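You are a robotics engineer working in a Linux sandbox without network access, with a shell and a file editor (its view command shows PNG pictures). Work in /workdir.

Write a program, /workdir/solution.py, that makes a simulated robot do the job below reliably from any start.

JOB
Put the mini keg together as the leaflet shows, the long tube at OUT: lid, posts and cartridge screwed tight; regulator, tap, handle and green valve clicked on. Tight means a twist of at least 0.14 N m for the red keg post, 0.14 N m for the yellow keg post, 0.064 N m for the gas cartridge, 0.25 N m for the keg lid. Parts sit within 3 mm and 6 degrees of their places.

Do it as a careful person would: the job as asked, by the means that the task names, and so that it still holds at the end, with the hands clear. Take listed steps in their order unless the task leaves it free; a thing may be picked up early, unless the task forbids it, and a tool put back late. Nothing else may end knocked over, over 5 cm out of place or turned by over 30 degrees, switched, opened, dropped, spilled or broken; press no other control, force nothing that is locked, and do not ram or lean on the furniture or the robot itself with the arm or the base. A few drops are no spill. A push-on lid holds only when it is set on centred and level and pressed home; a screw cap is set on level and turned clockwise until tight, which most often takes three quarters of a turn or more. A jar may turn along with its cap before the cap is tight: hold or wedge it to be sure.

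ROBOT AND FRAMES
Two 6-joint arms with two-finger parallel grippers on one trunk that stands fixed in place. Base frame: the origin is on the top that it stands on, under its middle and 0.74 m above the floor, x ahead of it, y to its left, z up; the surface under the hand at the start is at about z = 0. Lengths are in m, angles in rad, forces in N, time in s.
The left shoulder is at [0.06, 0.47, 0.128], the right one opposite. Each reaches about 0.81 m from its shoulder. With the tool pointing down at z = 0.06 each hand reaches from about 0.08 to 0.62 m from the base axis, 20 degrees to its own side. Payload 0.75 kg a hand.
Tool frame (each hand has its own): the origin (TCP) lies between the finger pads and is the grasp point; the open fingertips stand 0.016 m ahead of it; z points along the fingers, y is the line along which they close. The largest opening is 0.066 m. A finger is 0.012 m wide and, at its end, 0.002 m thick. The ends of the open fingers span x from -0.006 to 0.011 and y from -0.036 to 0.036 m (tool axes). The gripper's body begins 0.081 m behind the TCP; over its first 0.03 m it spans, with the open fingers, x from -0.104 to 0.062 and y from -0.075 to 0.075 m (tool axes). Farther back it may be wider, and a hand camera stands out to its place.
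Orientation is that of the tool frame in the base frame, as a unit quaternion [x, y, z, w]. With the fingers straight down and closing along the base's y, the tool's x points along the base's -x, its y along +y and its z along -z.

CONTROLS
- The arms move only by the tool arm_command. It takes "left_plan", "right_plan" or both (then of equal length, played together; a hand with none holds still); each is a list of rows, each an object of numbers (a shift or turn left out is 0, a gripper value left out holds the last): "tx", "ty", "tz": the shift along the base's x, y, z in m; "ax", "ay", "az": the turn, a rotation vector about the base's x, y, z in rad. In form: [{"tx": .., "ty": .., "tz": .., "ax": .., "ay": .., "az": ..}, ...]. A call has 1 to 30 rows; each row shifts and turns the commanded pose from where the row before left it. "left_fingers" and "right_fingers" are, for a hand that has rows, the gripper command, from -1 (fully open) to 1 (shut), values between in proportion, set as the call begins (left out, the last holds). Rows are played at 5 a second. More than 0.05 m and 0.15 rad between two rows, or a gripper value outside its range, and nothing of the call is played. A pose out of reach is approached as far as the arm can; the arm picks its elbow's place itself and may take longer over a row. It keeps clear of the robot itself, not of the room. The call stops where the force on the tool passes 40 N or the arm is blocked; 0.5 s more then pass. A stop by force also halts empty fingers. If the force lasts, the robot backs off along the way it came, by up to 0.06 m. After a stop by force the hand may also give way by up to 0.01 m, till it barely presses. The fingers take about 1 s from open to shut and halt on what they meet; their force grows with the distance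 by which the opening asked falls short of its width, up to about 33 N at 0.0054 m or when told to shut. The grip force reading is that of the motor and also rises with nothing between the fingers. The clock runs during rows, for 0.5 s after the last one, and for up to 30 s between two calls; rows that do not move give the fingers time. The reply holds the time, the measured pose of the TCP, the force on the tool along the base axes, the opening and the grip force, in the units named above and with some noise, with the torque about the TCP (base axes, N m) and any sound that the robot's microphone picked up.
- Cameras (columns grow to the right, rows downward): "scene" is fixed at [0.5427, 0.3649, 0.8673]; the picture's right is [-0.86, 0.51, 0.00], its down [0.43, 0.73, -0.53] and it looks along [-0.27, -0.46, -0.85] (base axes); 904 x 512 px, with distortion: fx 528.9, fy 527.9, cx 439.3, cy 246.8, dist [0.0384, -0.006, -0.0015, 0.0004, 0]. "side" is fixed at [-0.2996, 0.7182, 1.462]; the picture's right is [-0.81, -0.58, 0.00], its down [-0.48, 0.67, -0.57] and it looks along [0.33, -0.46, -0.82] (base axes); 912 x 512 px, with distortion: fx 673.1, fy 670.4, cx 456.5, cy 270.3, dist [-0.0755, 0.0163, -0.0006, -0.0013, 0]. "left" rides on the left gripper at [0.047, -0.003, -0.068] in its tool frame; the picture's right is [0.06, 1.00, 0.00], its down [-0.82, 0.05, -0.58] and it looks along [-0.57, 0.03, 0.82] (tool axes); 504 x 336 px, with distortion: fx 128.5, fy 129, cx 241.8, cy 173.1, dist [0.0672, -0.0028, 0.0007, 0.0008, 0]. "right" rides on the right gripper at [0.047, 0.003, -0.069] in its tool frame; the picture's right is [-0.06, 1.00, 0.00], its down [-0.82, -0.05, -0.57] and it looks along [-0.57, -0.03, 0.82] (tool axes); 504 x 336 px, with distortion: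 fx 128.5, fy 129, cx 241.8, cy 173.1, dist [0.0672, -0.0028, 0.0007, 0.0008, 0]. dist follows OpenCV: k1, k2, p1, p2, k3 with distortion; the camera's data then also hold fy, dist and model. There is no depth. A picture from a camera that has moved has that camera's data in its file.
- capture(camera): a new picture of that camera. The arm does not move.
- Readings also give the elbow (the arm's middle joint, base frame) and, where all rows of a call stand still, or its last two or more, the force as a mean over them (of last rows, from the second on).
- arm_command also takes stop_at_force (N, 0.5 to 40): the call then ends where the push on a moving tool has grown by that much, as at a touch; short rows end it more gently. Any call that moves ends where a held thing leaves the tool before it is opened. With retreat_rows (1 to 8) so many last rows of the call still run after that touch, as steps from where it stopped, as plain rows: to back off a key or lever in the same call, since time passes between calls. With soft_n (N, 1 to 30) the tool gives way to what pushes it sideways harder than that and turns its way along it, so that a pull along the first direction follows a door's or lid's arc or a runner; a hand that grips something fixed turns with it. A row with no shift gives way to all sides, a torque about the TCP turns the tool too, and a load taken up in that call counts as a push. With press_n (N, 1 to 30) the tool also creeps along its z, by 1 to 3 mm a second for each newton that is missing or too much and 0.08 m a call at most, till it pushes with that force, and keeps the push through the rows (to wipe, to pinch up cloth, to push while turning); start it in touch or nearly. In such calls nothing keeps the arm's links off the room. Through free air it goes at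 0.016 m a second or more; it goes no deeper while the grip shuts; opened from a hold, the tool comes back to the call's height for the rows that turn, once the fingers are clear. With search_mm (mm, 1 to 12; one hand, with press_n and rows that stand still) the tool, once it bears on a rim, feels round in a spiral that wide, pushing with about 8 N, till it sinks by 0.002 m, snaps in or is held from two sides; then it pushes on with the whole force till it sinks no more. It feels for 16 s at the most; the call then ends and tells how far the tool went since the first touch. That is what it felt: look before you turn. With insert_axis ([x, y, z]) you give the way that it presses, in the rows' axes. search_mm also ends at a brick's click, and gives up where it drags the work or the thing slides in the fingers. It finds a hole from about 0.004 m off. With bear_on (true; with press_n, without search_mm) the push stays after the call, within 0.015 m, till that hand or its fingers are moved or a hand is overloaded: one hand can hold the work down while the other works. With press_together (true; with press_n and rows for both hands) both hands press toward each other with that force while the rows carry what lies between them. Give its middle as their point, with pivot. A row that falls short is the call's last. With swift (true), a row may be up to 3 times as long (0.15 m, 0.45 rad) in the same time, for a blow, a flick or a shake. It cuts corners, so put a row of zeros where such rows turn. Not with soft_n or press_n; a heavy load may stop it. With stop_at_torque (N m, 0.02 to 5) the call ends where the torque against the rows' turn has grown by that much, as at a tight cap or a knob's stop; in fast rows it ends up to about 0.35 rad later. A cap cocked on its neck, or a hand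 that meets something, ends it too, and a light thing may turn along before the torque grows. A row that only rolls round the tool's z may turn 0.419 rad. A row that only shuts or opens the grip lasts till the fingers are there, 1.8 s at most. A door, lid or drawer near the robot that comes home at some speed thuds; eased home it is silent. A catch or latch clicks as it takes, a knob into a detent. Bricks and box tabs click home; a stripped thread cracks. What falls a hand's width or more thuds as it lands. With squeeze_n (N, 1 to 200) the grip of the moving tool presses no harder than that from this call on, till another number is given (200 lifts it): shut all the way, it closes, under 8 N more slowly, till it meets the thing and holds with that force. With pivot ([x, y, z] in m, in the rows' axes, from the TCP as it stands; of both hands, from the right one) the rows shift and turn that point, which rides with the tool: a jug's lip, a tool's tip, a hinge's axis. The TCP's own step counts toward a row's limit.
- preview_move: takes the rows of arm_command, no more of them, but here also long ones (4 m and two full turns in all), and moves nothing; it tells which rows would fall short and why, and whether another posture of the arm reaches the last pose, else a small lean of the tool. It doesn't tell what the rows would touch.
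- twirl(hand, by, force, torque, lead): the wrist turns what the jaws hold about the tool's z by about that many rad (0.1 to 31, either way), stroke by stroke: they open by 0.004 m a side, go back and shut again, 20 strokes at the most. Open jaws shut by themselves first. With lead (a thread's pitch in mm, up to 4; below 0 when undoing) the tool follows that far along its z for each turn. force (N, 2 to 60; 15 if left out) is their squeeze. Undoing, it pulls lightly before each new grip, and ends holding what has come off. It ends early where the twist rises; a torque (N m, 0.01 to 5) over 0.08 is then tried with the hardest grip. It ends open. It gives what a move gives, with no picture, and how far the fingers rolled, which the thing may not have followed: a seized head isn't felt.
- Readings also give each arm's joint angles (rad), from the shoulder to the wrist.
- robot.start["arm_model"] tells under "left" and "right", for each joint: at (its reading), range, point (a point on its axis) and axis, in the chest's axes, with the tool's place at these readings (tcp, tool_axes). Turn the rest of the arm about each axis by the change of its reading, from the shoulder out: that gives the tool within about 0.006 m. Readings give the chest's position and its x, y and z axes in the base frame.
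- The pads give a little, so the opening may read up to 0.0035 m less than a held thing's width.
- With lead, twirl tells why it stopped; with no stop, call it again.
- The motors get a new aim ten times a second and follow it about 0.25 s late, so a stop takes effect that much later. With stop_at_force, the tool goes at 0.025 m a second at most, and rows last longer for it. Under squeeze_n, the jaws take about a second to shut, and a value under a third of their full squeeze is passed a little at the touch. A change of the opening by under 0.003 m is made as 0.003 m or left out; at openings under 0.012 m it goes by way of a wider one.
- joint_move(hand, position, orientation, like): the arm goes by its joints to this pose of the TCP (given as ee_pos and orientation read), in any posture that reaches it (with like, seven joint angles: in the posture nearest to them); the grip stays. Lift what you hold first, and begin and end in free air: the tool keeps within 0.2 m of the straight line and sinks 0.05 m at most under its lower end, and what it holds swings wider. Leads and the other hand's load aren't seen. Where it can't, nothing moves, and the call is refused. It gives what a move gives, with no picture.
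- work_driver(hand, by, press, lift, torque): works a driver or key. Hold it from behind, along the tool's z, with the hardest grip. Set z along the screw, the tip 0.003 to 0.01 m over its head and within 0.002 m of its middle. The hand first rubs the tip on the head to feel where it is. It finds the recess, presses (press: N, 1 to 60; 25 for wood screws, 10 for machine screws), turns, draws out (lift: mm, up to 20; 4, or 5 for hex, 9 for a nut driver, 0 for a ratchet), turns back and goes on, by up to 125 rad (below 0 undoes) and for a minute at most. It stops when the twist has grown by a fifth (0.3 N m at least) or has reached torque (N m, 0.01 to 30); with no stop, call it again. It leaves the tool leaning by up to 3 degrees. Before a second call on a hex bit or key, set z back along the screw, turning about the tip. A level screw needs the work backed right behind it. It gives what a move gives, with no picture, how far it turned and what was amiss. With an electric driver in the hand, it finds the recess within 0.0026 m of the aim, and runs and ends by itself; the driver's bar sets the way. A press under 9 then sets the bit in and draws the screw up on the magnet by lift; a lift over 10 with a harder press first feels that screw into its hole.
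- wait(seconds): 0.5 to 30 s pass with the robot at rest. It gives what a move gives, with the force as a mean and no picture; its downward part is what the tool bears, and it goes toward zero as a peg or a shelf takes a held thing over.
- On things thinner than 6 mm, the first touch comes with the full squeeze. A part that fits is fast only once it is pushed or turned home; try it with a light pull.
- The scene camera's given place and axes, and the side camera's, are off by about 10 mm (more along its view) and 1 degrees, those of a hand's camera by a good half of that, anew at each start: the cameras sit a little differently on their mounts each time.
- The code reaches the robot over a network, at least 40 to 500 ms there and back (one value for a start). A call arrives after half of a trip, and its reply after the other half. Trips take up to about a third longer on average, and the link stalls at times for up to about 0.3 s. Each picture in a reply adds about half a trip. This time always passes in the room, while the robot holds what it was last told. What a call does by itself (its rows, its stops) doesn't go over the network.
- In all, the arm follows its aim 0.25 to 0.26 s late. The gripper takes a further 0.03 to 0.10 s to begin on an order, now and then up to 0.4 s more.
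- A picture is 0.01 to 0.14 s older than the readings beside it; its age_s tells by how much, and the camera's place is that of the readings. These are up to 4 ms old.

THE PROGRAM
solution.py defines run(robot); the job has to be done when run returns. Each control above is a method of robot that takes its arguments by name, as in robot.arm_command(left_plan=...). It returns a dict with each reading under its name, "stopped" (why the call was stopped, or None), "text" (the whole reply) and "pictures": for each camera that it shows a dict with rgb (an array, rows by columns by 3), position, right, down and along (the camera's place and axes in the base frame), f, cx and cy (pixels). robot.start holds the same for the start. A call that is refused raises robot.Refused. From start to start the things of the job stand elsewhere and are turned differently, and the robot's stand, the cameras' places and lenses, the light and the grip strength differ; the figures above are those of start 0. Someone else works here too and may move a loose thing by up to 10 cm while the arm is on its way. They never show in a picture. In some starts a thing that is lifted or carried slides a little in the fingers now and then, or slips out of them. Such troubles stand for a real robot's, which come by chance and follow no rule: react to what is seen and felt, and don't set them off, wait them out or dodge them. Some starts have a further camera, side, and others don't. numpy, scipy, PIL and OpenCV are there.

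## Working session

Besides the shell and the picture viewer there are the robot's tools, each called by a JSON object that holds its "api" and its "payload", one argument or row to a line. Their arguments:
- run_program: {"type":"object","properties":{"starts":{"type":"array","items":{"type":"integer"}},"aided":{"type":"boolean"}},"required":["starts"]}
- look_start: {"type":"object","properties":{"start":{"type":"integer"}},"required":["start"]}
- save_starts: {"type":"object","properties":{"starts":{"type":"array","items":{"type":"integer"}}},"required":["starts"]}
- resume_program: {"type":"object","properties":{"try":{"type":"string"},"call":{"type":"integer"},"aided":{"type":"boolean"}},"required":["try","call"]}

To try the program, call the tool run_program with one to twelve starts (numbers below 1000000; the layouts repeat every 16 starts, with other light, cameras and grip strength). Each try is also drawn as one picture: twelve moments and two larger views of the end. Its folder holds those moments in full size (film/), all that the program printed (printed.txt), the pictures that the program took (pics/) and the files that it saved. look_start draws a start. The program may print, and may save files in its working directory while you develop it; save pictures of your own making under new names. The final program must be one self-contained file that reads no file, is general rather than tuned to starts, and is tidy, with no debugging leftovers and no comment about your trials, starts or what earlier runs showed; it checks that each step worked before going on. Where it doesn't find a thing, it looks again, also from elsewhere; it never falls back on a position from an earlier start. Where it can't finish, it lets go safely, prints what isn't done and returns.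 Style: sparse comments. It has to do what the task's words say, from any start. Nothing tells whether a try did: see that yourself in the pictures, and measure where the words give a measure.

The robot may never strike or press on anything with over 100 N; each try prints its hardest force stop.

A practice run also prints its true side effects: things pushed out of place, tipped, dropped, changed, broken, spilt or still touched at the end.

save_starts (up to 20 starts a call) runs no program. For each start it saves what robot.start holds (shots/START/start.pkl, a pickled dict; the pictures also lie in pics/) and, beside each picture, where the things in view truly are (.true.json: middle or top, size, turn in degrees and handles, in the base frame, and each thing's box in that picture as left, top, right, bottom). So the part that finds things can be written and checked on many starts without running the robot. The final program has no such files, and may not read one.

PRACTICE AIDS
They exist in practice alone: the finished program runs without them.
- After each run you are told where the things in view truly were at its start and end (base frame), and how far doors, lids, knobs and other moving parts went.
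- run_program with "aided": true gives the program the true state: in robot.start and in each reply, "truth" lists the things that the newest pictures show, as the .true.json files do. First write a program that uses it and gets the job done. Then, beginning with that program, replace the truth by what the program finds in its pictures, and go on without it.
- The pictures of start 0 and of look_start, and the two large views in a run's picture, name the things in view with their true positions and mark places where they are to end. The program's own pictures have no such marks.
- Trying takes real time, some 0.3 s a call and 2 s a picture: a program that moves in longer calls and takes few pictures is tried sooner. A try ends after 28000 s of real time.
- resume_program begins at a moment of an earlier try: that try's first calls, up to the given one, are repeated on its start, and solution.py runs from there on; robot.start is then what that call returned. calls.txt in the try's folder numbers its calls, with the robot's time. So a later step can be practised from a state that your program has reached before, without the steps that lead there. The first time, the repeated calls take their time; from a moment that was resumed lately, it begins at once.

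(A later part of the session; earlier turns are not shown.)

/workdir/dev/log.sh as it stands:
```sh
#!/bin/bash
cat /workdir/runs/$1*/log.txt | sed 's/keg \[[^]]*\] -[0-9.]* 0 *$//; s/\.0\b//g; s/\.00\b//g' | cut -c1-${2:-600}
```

```bash
cd /workdir && for s in 62 63; do echo "#### $s"; bash dev/log.sh 047_start$s 130 | grep -E "====|TROUBLE|sits|try|upright|felt|SEARCH|NOTHING|relay|File|Error|TRUTH (pop|short|long|gask)"; done; cat dev/sheet.py; grep -n "POPPET" -A8 src/30_kinds.py | head -40
```

```text
#### 62
 175 SEARCH cartridge
 181 ==== gasket right cost 2.37 lean 0 depth 13.50 at [23.2 -0 4.5] yaw 330
 212 try [0 0] from [0.3 -0.2 16.2] to [-0.2 -0.2 15] mouth 14 [-2.6 -5.1 7.5] True
 224 sits gasket 0.72 0.65 178 [-0.2 -0.6 0.3 15.3 6 0.1]
 224 TRUTH gasket [1.1 -0.9 115] yaw 26 tilt 0 
 224 ==== lid right cost 0.30 lean 15 depth 11 at [-0 0 9] yaw 135
 252 TROUBLE stopped in row 2 (right hand): the force on the tool passed its limit at 40 N (the readings are from after the stop);
 276 try [0 0] from [0.1 0.2 11.4] to [0.2 1 7.7] mouth 8 [-3 -4.1 8.4] False
 290 try [0 -0.2] from [-0.2 -0.4 12.2] to [-1.1 -0 6] mouth 8 [-3.6 -4.3 4.2] False
 306 try [0.2 -0.2] from [0.3 -0.4 11.4] to [-0.8 0.6 5.5] mouth 8 [-6.8 -7.2 9.2] False
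 321 try [0.5 -0.5] from [0.1 -1.4 10.8] to [-0.9 0.6 5.5] mouth 8 [-2.7 -3.1 9.5] True
 328 sits lid 0.60 0.36 230 [0.2 0.3 0.6 6.4 18 0.2]
 392 ==== green valve right cost 14.17 lean -75 depth 13.50 at [0 -0 16] yaw 210
 392 relay 5.07 3.48 left 75 [139.3 221 8.7]
 411 ==== green valve left cost 1.63 lean 52.50 depth 13.50 at [0 0 16] yaw 0
 413 TROUBLE the green valve is not where it was
 424 ==== green valve left cost 1.58 lean 52.50 depth 13.50 at [0 0 16] yaw 0
 453 felt 6.92 : [-0.0006, 0.0025, -0.0031] chest position: [0.0001, 0.0001
 453 try [0 0] from [0.9 0.4 8.9] to [-0 -2.7 4.6] mouth 6.50 [-2 0 -1.6] True
 467 sits green valve 0.75 0.64 70 [-0.4 0.7 -0.8 -3.6 -9.1 -0.2]
 467 ==== short tube left cost 0.42 lean 30 depth 8 at [-0 0 35] yaw 15
 497 try [0 0] from [-0.1 0.1 38.1] to [-0.5 0.9 22.8] mouth 34 [0.5 -0.3 2.1] True
 504 sits short tube 0.27 0.18 65 [-0.1 -0.1 0.8 -0.5 -3.2 0]
 504 TRUTH short tube [-57.1 -1 108] yaw -45 tilt 0 
 504 ==== long tube left cost 3.01 lean -52.50 depth 11 at [-0 0 105] yaw 150
 525 upright 2.44
 539 try [0 0] from [-0.5 0.9 107] to [0.2 -0.5 92.7] mouth 104 [-1.4 2.2 -0.6] True
 549 sits long tube 0.41 0.46 62 [-0.1 0.2 -0.7 -25.7 -7 -0.3]
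 549 TRUTH long tube [58.1 0.1 73] yaw -16 tilt 0 
 549 ==== poppet left cost 0.74 lean 30 depth 13.50 at [0 -0 15] yaw 210
 581 try [0 0] from [0.1 0.3 7.8] to [0.1 -0.7 2.6] mouth 6 [-6.3 9.1 8.7] False
 584 upright 5.05
 598 try [0 0.2] from [0.3 -0.5 10.7] to [0.4 -1 6.9] mouth 6 [-3.6 5.5 8.2] False
 602 upright 15.49
 612 try [0 0.2] from [0.2 1.6 6.3] to [2.2 -1 7.1] mouth 6 [-5.5 7.6 10.2] False
 627 try [0 0.2] from [-0.4 0.9 8.6] to [0.3 -1 3.2] mouth 6 [-2.9 4.5 7.2] False
 641 try [0 0.2] from [0.7 0.9 10.6] to [0.6 -0.4 3.6] mouth 6 [-3.8 4.7 7.4] False
 654 try [-0.2 0.2] from [-1.2 -0.4 6.6] to [-0.1 -1.2 4] mouth 6 [-2.6 5.3 7.7] False
 657 upright 4.88
 657 TROUBLE out of reach
 667 TROUBLE out of reach
 686 ==== poppet left cost 3.75 lean 82.50 depth 13.50 at [0 0 15] yaw 345
 704 upright 4.97
 716 try [0 0] from [-2 -0.4 8.3] to [-1.4 -1.4 4.1] mouth 6 [-5.9 5.6 12] False
 727 try [0 0] from [-0.7 0.4 9.2] to [11.8 8.3 -2.6] mouth 6 [-2.1 1.1 1] True
 734 sits poppet 0.21 0.12 37 [-0.3 0.1 -0 0 0.4 0]
 734 TRUTH poppet [-75.1 12.8 125] yaw -94 tilt 180 
 734 ==== poppet right cost 2.89 lean -30 depth 13.50 at [0 0 15] yaw 60
 770 try [0 0] from [0.6 0.1 8.3] to [0.5 0.3 3.7] mouth 6 [-5 -5.5 8.6] False
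 787 try [-0.2 0] from [-0.4 1.1 10.8] to [0 0.4 3.1] mouth 6 [-1.6 -1.5 7.7] False
 801 try [-0.2 -0.2] from [-0.5 -0.1 9.9] to [0.1 -0.2 3.3] mouth 6 [-4.3 -4.5 6.7] False
 817 try [-0.5 -0.2] from [-0.7 -1 8.7] to [-0.3 -0.3 3.1] mouth 6 [-5.1 -6.3 8.4] False
 832 try [-0.8 0.2] from [-0.6 -1.3 9.9] to [-1 0.1 2.9] mouth 6 [-1.9 -2.2 6.8] False
 839 try [0.5 -0.8] from [0.4 -0.8 8.8] to [0.5 -0.7 2.2] mouth 6 [-2.1 -3.7 5.9] True
 846 sits poppet 0.40 0.40 67 [-0.2 -0.1 0.1 0.4 7.4 -0.4]
 846 TRUTH poppet [58.1 0.1 132] yaw -125 tilt 0 
 846 ==== red post left cost 3.37 lean 60 depth 13.50 at [0 0 25] yaw 0
 885 try [0 0] from [0.1 0.2 12.8] to [-0.9 -0.7 6.1] mouth 11.30 [-4.6 5.1 9.6] True
 892 sits red post 0.61 0.50 197 [-0 -0.1 0.3 12.4 -17.4 0.1]
1021 ==== yellow post right cost 2.68 lean 75 depth 8 at [0 0 25] yaw 225
1068 try [0 0] from [2.4 -1 11.5] to [0.5 -0.5 5.5] mouth 11.30 [-8 -8.2 11.1] True
1075 sits yellow post 0.63 0.53 201 [0.7 -0.2 0.6 -16.3 -24.5 0.1]
1163 ==== regulator right cost 12.06 lean 60 depth 13.50 at [0 -4.8 27] yaw 0
1163 relay 3.67 1 right -97.50 [433.8 -492.5 17.3]
1184 ==== regulator right cost 2.66 lean -45 depth 11 at [-0 -4.8 27] yaw 0
1213 try [0 0] from [1.2 0.5 21.6] to [0.8 2 16.5] mouth 17.50 [-4.5 -4.9 7.5] False
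1232 try [0 0] from [0.2 -0 20] to [-1.4 1.4 7] mouth 17.50 [0 0.3 0.7] True
1244 sits regulator 0.44 0.40 394 [-0.2 0.9 0.5 6.8 -6.5 29.6]
1244 ==== tap right cost 1.72 lean 60 depth 8 at [0 -0 11] yaw 0
1265 upright 7.92
1279 try [0 0] from [1.1 -0.5 21] to [-0.1 1.3 8.1] mouth 17.50 [-4 -2.8 6.2] True
1293 sits tap 0.40 0.38 301 [-0.2 0.4 0.1 22.1 8 -4.3]
1293 ==== cartridge right cost inf lean -172.50 depth 13.50 at [0 -0 36] yaw 0
1293 TROUBLE no way to take the cartridge
1306 ==== cartridge left cost 4.80 lean 45 depth 13.50 at [0 0 50] yaw 30
1336 try [0 0] from [-0.9 0.7 9.1] to [-0 -0.6 3.7] mouth 9 [-4.6 7.4 6.9] True
1343 sits cartridge 0.72 0.58 142 [0.1 0.1 0.6 7.3 -3.4 0]
1476 ==== handle right cost 2.10 lean 67.50 depth 8 at [0 0 40] yaw 225
1512 try [0 0] from [0.1 -0.4 12.5] to [0.8 0.4 9.3] mouth 10.50 [-5.6 -3.3 4.9] False
1528 try [-0.2 0] from [-0.1 -0.2 13.3] to [-0.6 1.1 1.4] mouth 10.50 [-3.2 -2.5 6.8] True
1538 sits handle 0.64 0.49 191 [0.1 -0.3 -0.9 13.5 -0 0.3]
#### 63
 172 ==== gasket right cost 2.19 lean 0 depth 13.50 at [-11.6 -20.1 4.5] yaw 0
 201 try [0 0] from [0.4 -0.4 18] to [0.1 0.5 14.9] mouth 14 [-2.3 -5.2 9] True
 212 sits gasket 0.75 0.71 162 [-0.6 -0.1 0.3 1.9 -12.9 -0]
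 212 TRUTH gasket [1 0 115] yaw 14 tilt 0 
 212 ==== lid right cost 0.31 lean 7.50 depth 11 at [0 -0 9] yaw 330
 246 try [0 0] from [0.3 -0.1 10.1] to [0.2 -0.7 5.5] mouth 8 [-4 -5.7 10] False
 257 try [0 0.2] from [0.2 0.3 10.8] to [0.4 -0.2 5.7] mouth 8 [-4 -9.6 7.1] False
 268 try [-0.2 0.5] from [0.4 0.2 10.3] to [0.5 -0.2 6.1] mouth 8 [-2.9 -7.6 6.6] False
 280 try [-0.8 0.5] from [-0.8 -0 10.6] to [0.6 0.4 7.5] mouth 8 [-3.3 -8.4 8.6] False
 296 try [-1 0.5] from [-0.3 2.3 11.3] to [-0.5 2.7 8.7] mouth 8 [0.1 -1.5 3.8] False
 308 try [-1.2 0] from [-0.2 0.3 10.3] to [0.1 -0.9 5.7] mouth 8 [-1.8 -4.1 4.8] False
 320 try [-1.2 0.2] from [-2.3 -1.2 11.1] to [0.1 -0.9 5.7] mouth 8 [-1.3 -3.6 5.4] False
 336 try [-1.5 0.5] from [-1.4 0.9 12.8] to [0.3 -0.2 5.7] mouth 8 [-1.3 -3.6 11] False
 349 try [-1.5 0.5] from [-1.7 0.6 10.1] to [0.5 -0.9 6.1] mouth 8 [1 -0.4 7.7] False
 369 try [-1.8 0.5] from [-1.5 0.3 10.3] to [0.2 0.3 5.5] mouth 8 [-0.8 -4.8 6.8] False
 379 try [-2 0.5] from [-1.9 0.3 10.3] to [-0 -0.2 5.9] mouth 8 [-1 -3.9 5.1] False
 395 try [-2 0.5] from [-1.2 0.2 11.9] to [0.8 -0 5.4] mouth 8 [-3.2 -7.6 6.5] True
 402 sits lid 0.50 0.42 211 [-0 -0.3 1.1 3.4 -24.8 0.3]
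 469 ==== green valve right cost 3.35 lean -60 depth 13.50 at [0 -0 16] yaw 240
 501 felt 7.94 : [-0.0001, -0.0014, -0.0061] chest position: [0, -0, 0.
 501 try [0 0] from [0.1 -0.4 9.5] to [-0.2 -0.5 2.4] mouth 6.50 [-2.8 -0.8 0.6] True
 510 sits green valve 0.79 0.71 71 [-0.2 -0.4 -0.3 9.2 -11.5 -0.6]
 510 ==== short tube left cost 0.19 lean 22.50 depth 8 at [-0 0 35] yaw 330
 547 try [0 0] from [0.9 0.5 39] to [-0 -0.4 23.5] mouth 34 [-2.6 7.6 8] True
 554 sits short tube 0.31 0.29 66 [0.2 -0.5 -0 15.9 5.4 0.2]
 554 TRUTH short tube [-58 -0 108] yaw 88 tilt 0 
 554 ==== long tube left cost 2.08 lean -45 depth 8 at [0 -0 105] yaw 300
 577 upright 1.94
 592 try [0 0] from [0.7 0.2 106.2] to [-0.6 2.9 87.9] mouth 104 [-1.2 4.2 -0.7] True
 602 sits long tube 0.37 0.37 55 [-0 -0.2 0.3 19.3 -4.2 0.1]
 602 TRUTH long tube [58 0 73] yaw 104 tilt 0 
 602 ==== poppet left cost 0.61 lean 22.50 depth 11 at [-0 -0 15] yaw 225
 637 try [0 0] from [-0.6 0 8] to [0.4 0 2] mouth 6 [-2 6.3 10.8] True
 644 sits poppet 0.36 0.33 69 [0.4 0.1 0.8 -3.3 7.1 -0.2]
 644 TRUTH poppet [-58.1 1 132] yaw 49 tilt 0 
 644 ==== poppet left cost 1.59 lean 45 depth 13.50 at [0 -0 15] yaw 135
 678 try [0 0] from [0 0.5 9.9] to [0.8 0.2 1.8] mouth 6 [-0.9 3.8 8.7] True
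 685 sits poppet 0.43 0.35 71 [0.4 0.2 -0.1 -0.6 -3.6 -0.1]
 685 TRUTH poppet [58 1 132] yaw 145 tilt 0 
 685 ==== red post left cost 5.40 lean 90 depth 13.50 at [0 0 25] yaw 330
 723 try [0 0] from [-0.7 -0.6 13.5] to [-1 -0.1 11.4] mouth 11.30 [-2.6 0.4 6.7] False
 735 try [0.2 0] from [1.6 0.5 14.4] to [-1.8 -1.3 6.1] mouth 11.30 [-2.7 6 8.7] True
 740 sits red post 0.11 0.03 40 [-0.1 0 -0.1 -0.2 -0 -0]
 740 TROUBLE the red post is not in its seat
 753 sits red post 0.67 0.59 234 [0.1 -0.3 0.8 -7.7 -4.3 0]
 835 ==== yellow post right cost 1.30 lean 52.50 depth 8 at [0 0 9] yaw 240
 865 try [0 0] from [0 -0.2 13.6] to [-0.5 -0 6.3] mouth 11.30 [-1.6 -3 6.4] True
 872 sits yellow post 0.63 0.54 197 [0.2 -0.1 0.1 -21.4 -18.3 -0.6]
 962 ==== regulator left cost 17.81 lean 67.50 depth 11 at [0 -4.8 27] yaw 135
 962 relay 2.76 2.51 left 60 [300 220 0]
 982 ==== regulator left cost 0.27 lean 22.50 depth 8 at [-0 -4.8 27] yaw 0
1015 try [0 0] from [0 -0.5 22.9] to [0.4 -1 5.5] mouth 17.50 [0.8 0.1 1.1] True
1028 sits regulator 0.45 0.44 366 [-0.3 -0.4 0.1 -9 0.7 11.9]
1028 ==== tap right cost 1.87 lean 60 depth 8 at [0 -0 11] yaw 0
1063 try [0 0] from [-0.1 0.2 19.9] to [-0.3 -0.4 6.4] mouth 17.50 [-3.4 -3.7 1.6] True
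1076 sits tap 0.42 0.37 299 [-0.2 0.5 0.1 14.3 2.5 -8.3]
1076 ==== cartridge left cost 2.20 lean 60 depth 13.50 at [0 0 36] yaw 330
1104 try [0 0] from [-0.7 -0.3 10.9] to [0.5 -0.6 4.3] mouth 9 [-3.5 6.2 7.2] True
1109 sits cartridge 0.83 0.71 61 [0.1 -0 0.8 3.1 3.4 0.2]
1196 ==== handle right cost 12.18 lean -82.50 depth 13.50 at [0 -0 40] yaw 210
1196 relay 2.49 1.50 right -97.50 [415.4 -359.7 9.7]
1214 ==== handle right cost 0.97 lean 45 depth 8 at [0 0 40] yaw 150
1239 try [0 0] from [0.2 0 14] to [0.6 0.8 2.7] mouth 10.50 [-0.3 -0.9 3] True
1251 sits handle 0.79 0.69 215 [0.3 0.2 -0 -0.7 5.5 -0]
import sys; sys.path.insert(0,'/workdir/dev')
from lib import *
# usage: sheet.py rundir [from [to [pattern]]]
run=glob.glob('/workdir/runs/'+sys.argv[1]+'*')[0]; a=int(sys.argv[2]) if len(sys.argv)>2 else 0; b=int(sys.argv[3]) if len(sys.argv)>3 else 99999
fs=[f for f in sorted(glob.glob(run+'/my/*'+(sys.argv[4] if len(sys.argv)>4 else '')+'*.png')) if a<=int(os.path.basename(f)[:4])<=b][:15]
if fs: montage([cv2.imread(f)[...,::-1] for f in fs],3 if len(fs)>4 else 2); print(len(fs))
143:POPPET = Part('poppet', [Lathe([(0, 0), (2.7, 0), (2.7, 6), (5, 6), (5, 17)], 'mirror', soft=(2, 4)),
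144-                         Lathe([(5, 17), (5, 19), (3, 22), (3, 25), (0, 25)], 'steel', soft=(0, 2))],
145-              [(0, 0, 1), (90, 0, 0.8)], [(15, 10, 0)])
146-RED_POST, YELLOW_POST = post('red post', 'red'), post('yellow post', 'yellow')
147-REGULATOR = Part('regulator', [
148-    coupler('steel'), Lathe([(9.6, 31), (9.6, 40), (4.8, 40), (4.8, 32), (0, 32)], 'steel', soft=(3,)),
149-    rod((0, -12, 34), (0, -22, 34), 13.2, 'black')], [(98.5, -7, 1), (98.5, 187, 1), (0, 0, 0.9)], [(11, 30, 0), (26, 25, 0), (27, 34.5, -4.75), (27, 34.5, 4.75)])
150-TAP = Part('tap', [
151-    coupler('black'), rod((0, 0, 31), (0, 0, 41), 2.8, 'steel', (1,)),
--
163:PARTS = [GASKET, LID, VALVE, SHORT_TUBE, LONG_TUBE, POPPET, POPPET, RED_POST, YELLOW_POST, REGULATOR, TAP,
164-         HANDLE, CARTRIDGE]
```

```bash
cd /workdir && python dev/sheet.py 047_start60 560 630; ls runs/047_start60/my | sed -n '/^055/,/^063/p' | tr '\n' ' '
```

```text
12
0551_held.png 0555_aiml.png 0555_aimr.png 0558_aiml.png 0558_aimr.png 0571_aiml.png 0571_aimr.png 0585_aiml.png 0585_aimr.png 0599_aiml.png 0599_aimr.png 0610_aiml.png 0610_aimr.png 0615_sitsl.png 0615_sitsr.png 0627_sitsr.png 0630_pick.png 
```

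View /workdir/tmp/a.png

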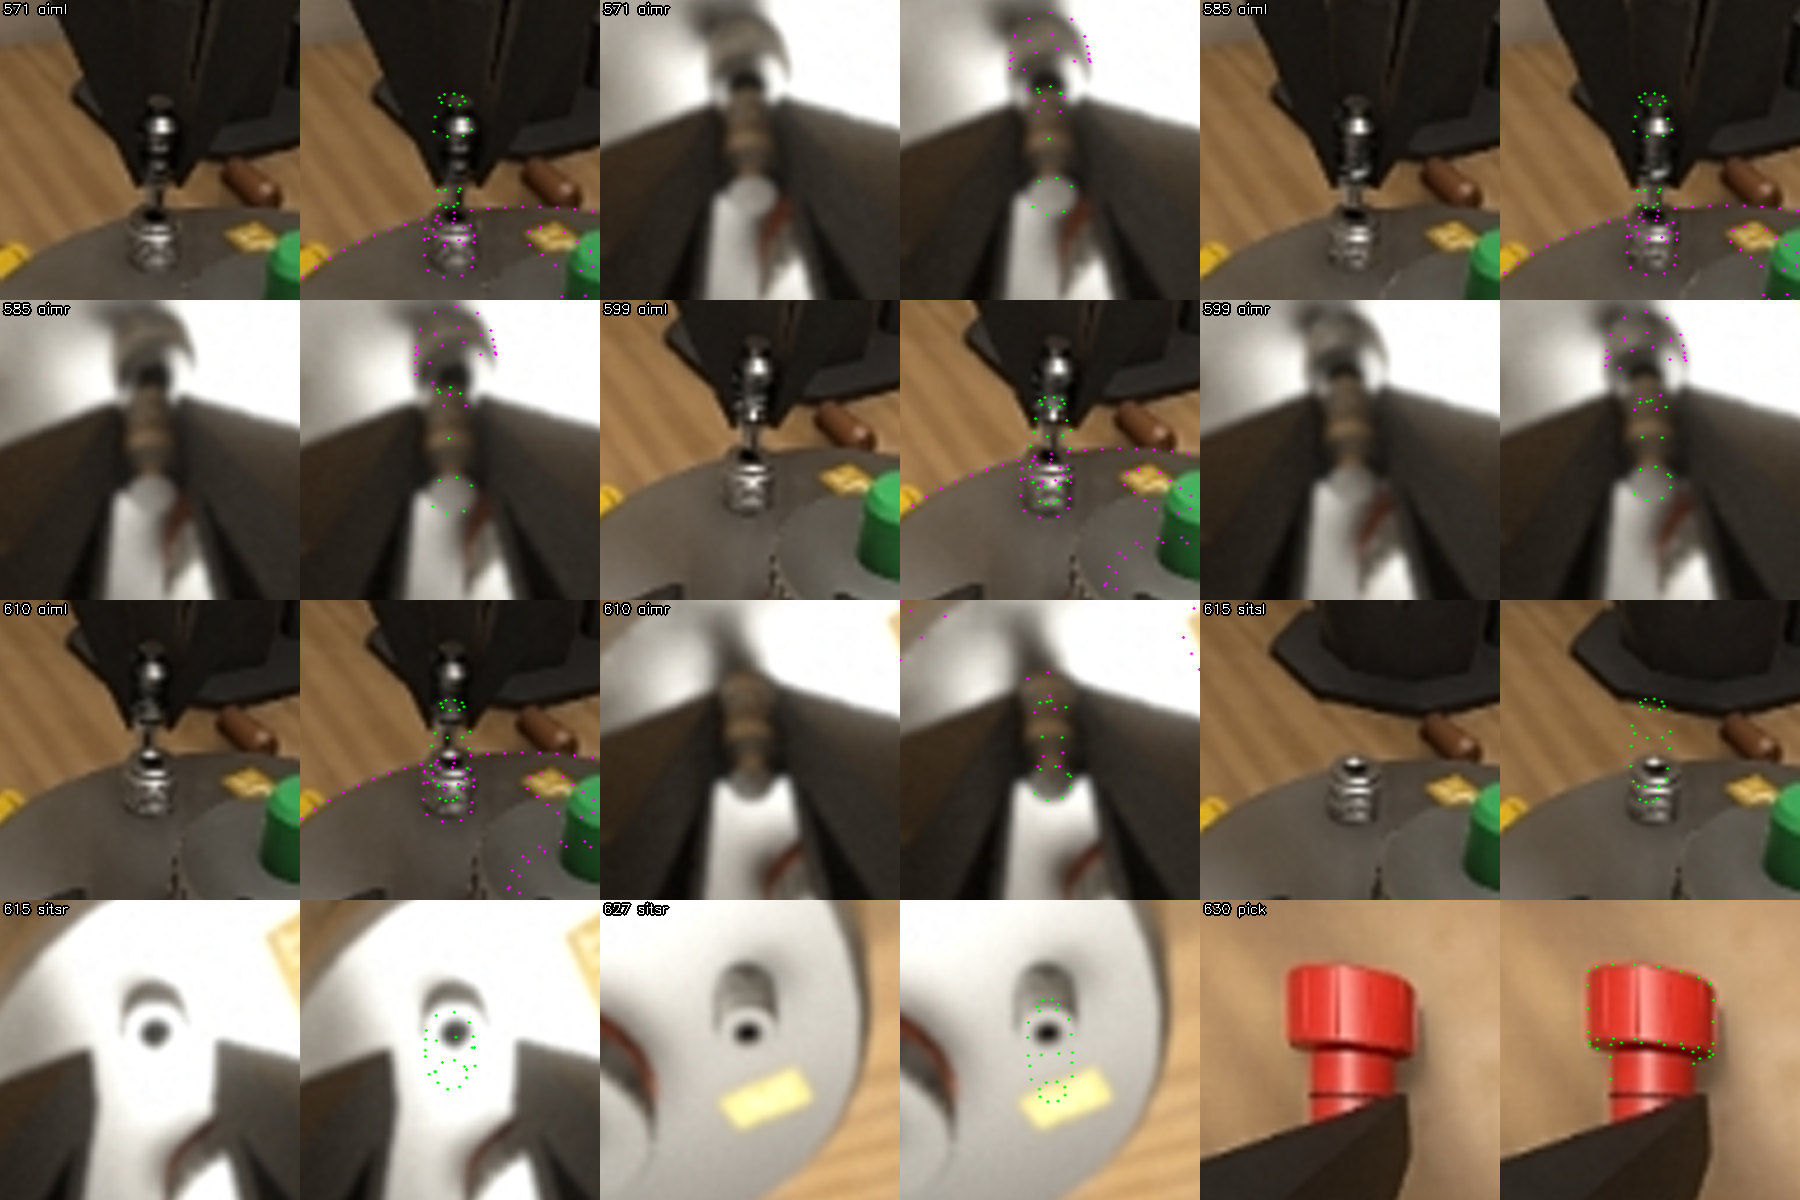

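```bash
cd /workdir && bash dev/log.sh 047_start60 200 | awk '$1>=551 && $1<=612' | grep -E "load|try|watch"; echo; bash dev/log.sh 047_start61 200 | awk '$1>=455 && $1<=503' | grep -E "load|try|watch|shut|upright"; echo;  bash dev/log.sh 047_start62 200 | awk '$1>=560 && $1<=735' | grep -E "load|try|watch|shut|upright"; python dev/sheet.py 047_start61 460 503
```

```text
 551 load 1 0.50 [0.1 0 0.2 0.6 -3.3 -0.1] slid 0.56 [-0.2 0 0.8 1.8 -18.9 0] 9
 552 watch 4.74 [77.9 134.9 90.3] 87.63
 555 load 2 0.41 [0.4 -0 -0.9 0.1 -42.4 -0.1] slid 0.42 [0.5 -0 -1 -0.5 -53.1 -0.3] 9
 558 load 2 0.35 [0.7 0.1 -1.1 -1.7 -20 -0.2] slid 0.34 [-2.1 0.1 4.1 1.4 -21.5 0.1] 9
 567 try [0 0] from [-0.1 -0.5 8.4] to [-0.8 0.2 2.5] mouth 6 [-3.7 -4.7 5.1] False
 571 load 2 0.34 [0.9 0 -1.2 0.2 -6.4 -0] slid 0.31 [-5.4 0 8.5 1.8 -97.6 1.8] 9
 582 try [0.2 0] from [0.5 0.7 8.5] to [0.4 0.4 3] mouth 6 [-5.2 -5.9 9.9] False
 585 load 2 0.32 [0.6 0 -1 0.6 -14.5 -0] slid 0.31 [-1.4 0.1 3.5 1 22 -0.4] 9
 594 try [0 -0.2] from [-0.1 -0.7 8.2] to [0.3 -0.3 2.7] mouth 6 [-3.7 -4.6 7.3] False
 599 load 2 0.28 [0.7 0 -1.1 -0.5 -5.8 0] slid 0.38 [-6.4 -0.1 10 -1 -116.8 -2.3] 9
 608 try [-0.2 -0.2] from [0.9 0.4 8.9] to [0.8 -0.3 -2.7] mouth 6 [-0.9 -1.9 -0.7] True
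 610 load 2 0.36 [-0 0 0.1 1 -3.4 0.1] slid 0.28 [-5.3 -0 9.5 0.6 47.1 -0.2] 9

 459 shut 9.20 10 32.50
 461 load 1 0.43 [-0.3 -0 0.1 1.5 -5.3 -0.5] slid 0.48 [-0.4 -0 0.2 1.3 -36.2 0.2] 9.20
 462 watch 6.20 [57.4 99.4 96.6] 92.24
 465 load 2 0.32 [-0.6 0 0.8 -0.9 -16.8 0.3] slid 0.38 [4.5 0 -2.6 -0.5 -263.5 0.1] 9.20
 468 load 2 0.26 [-0.5 -0 -0 0.1 -16.7 0.1] slid 0.43 [6.6 0.1 -0.7 -1.5 2.4 0.4] 9.20
 479 try [0 0] from [0.4 -0.7 9.7] to [1.5 1.6 5.4] mouth 6 [-4.1 -6.9 6.2] False
 483 load 2 0.27 [1.3 0.1 0.2 1.2 -35.3 0.3] slid 0.35 [1.4 0 4.4 -0.3 168.8 -5.3] 9.20
 483 upright 8.62
 495 try [0 0] from [0.2 0.3 10.1] to [-0.1 0.1 0.6] mouth 6 [-2.5 -4.9 9.5] True
 497 load 2 0.28 [0.5 0.1 -0.7 -0.5 -7.1 0.3] slid 0.30 [10.4 -0.1 7.8 -3.3 -57.4 -0] 9.20

 563 shut 9.10 10 33.10
 565 load 1 0.28 [-0.2 0 0.2 -0.7 -1.9 0.4] slid 0.39 [-0.6 0 -1.2 -0.2 88.8 0.9] 9.10
 566 watch 5.14 [39.5 -108.5 138.1] 89.67
 569 load 2 0.33 [0 -0 1.3 1.7 5.4 -1.2] slid 0.29 [-0.7 -0 3.3 0 174.2 -1] 9.10
 572 load 2 0.35 [0.2 -0.1 0.6 2.4 0.3 -1.1] slid 0.39 [-3.2 -0.1 6.8 -0.7 90.6 2.4] 9.10
 581 try [0 0] from [0.1 0.3 7.8] to [0.1 -0.7 2.6] mouth 6 [-6.3 9.1 8.7] False
 584 load 2 0.30 [-0 -0 1.2 1.4 19.2 -1.3] slid 0.38 [-2.5 -0 5.4 -0.2 94.2 1] 9.10
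 584 upright 5.05
 598 try [0 0.2] from [0.3 -0.5 10.7] to [0.4 -1 6.9] mouth 6 [-3.6 5.5 8.2] False
 602 load 2 0.36 [-0.7 0 0.4 -0.1 9.2 0.1] slid 0.44 [-0.7 -0 -1.4 -2.9 280.8 -8.7] 9.10
 602 upright 15.49
 612 try [0 0.2] from [0.2 1.6 6.3] to [2.2 -1 7.1] mouth 6 [-5.5 7.6 10.2] False
 617 load 2 0.44 [-0.3 -0 0.8 0.2 26.3 -0.1] slid 0.47 [-0.3 -0 0.7 0.4 62.8 -0.2] 9.10
 627 try [0 0.2] from [-0.4 0.9 8.6] to [0.3 -1 3.2] mouth 6 [-2.9 4.5 7.2] False
 631 load 2 0.34 [-0.6 0 0.7 0.7 25.6 -1.5] slid 0.41 [2.4 -0.1 0.9 0.6 58.7 -3.3] 9.10
 641 try [0 0.2] from [0.7 0.9 10.6] to [0.6 -0.4 3.6] mouth 6 [-3.8 4.7 7.4] False
 645 load 2 0.41 [-0.3 -0.1 0.3 -0.4 22.1 1.1] slid 0.44 [2.7 -0.1 0.1 -1.5 0.4 1.5] 9.10
 654 try [-0.2 0.2] from [-1.2 -0.4 6.6] to [-0.1 -1.2 4] mouth 6 [-2.6 5.3 7.7] False
 657 load 2 0.30 [-0.8 -0.1 0.9 0.5 14.9 -1.1] slid 0.43 [3.1 -0.1 -0.2 0.5 78.3 -2.5] 9.10
 657 upright 4.88
 664 watch 6.90 [7.7 -43.6 122.2] 92.34
 667 load 2 0.35 [0.1 0 0.1 -0.2 27.8 1.4] slid 0.36 [0.3 0.1 -0.3 1.3 5.4 -2.5] 9.10
 674 load 1 0.35 [0.1 -0 0.2 0.6 0.8 -0.8] slid 0.58 [-1.1 -0 -6.1 0.1 -45.6 -0] 9.10
 695 shut 9.10 10 32.80
 697 load 1 0.25 [0 0.1 -0.1 -0.4 -1.1 2.5] slid 0.29 [-1 0.1 0.1 2 61.1 3.1] 9.10
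 698 watch 5.75 [-8.8 -24.2 147.8] 109.31
 701 load 2 0.31 [-0.8 -0.1 0.8 -0.3 22.3 -4.1] slid 0.37 [-1.4 0.1 7.8 5.7 237.6 2.3] 9.10
 704 load 2 0.34 [-0.5 0 1.3 0 6 -1.9] slid 0.45 [2.8 0.1 4.8 -0.3 -71.7 0.6] 9.10
 704 upright 4.97
 716 try [0 0] from [-2 -0.4 8.3] to [-1.4 -1.4 4.1] mouth 6 [-5.9 5.6 12] False
 720 load 2 0.32 [-0.7 -0 -0.1 -0.7 1.7 3.3] slid 0.41 [-5.5 -0.1 1.9 1.8 -31.5 -1.8] 9.10
 727 try [0 0] from [-0.7 0.4 9.2] to [11.8 8.3 -2.6] mouth 6 [-2.1 1.1 1] True
 729 load 2 0.18 [-0 0 -0.3 0.1 2.8 -0.6] slid 0.34 [3.7 0.1 -6.2 0.6 86.6 0.9] 9.10
11
```

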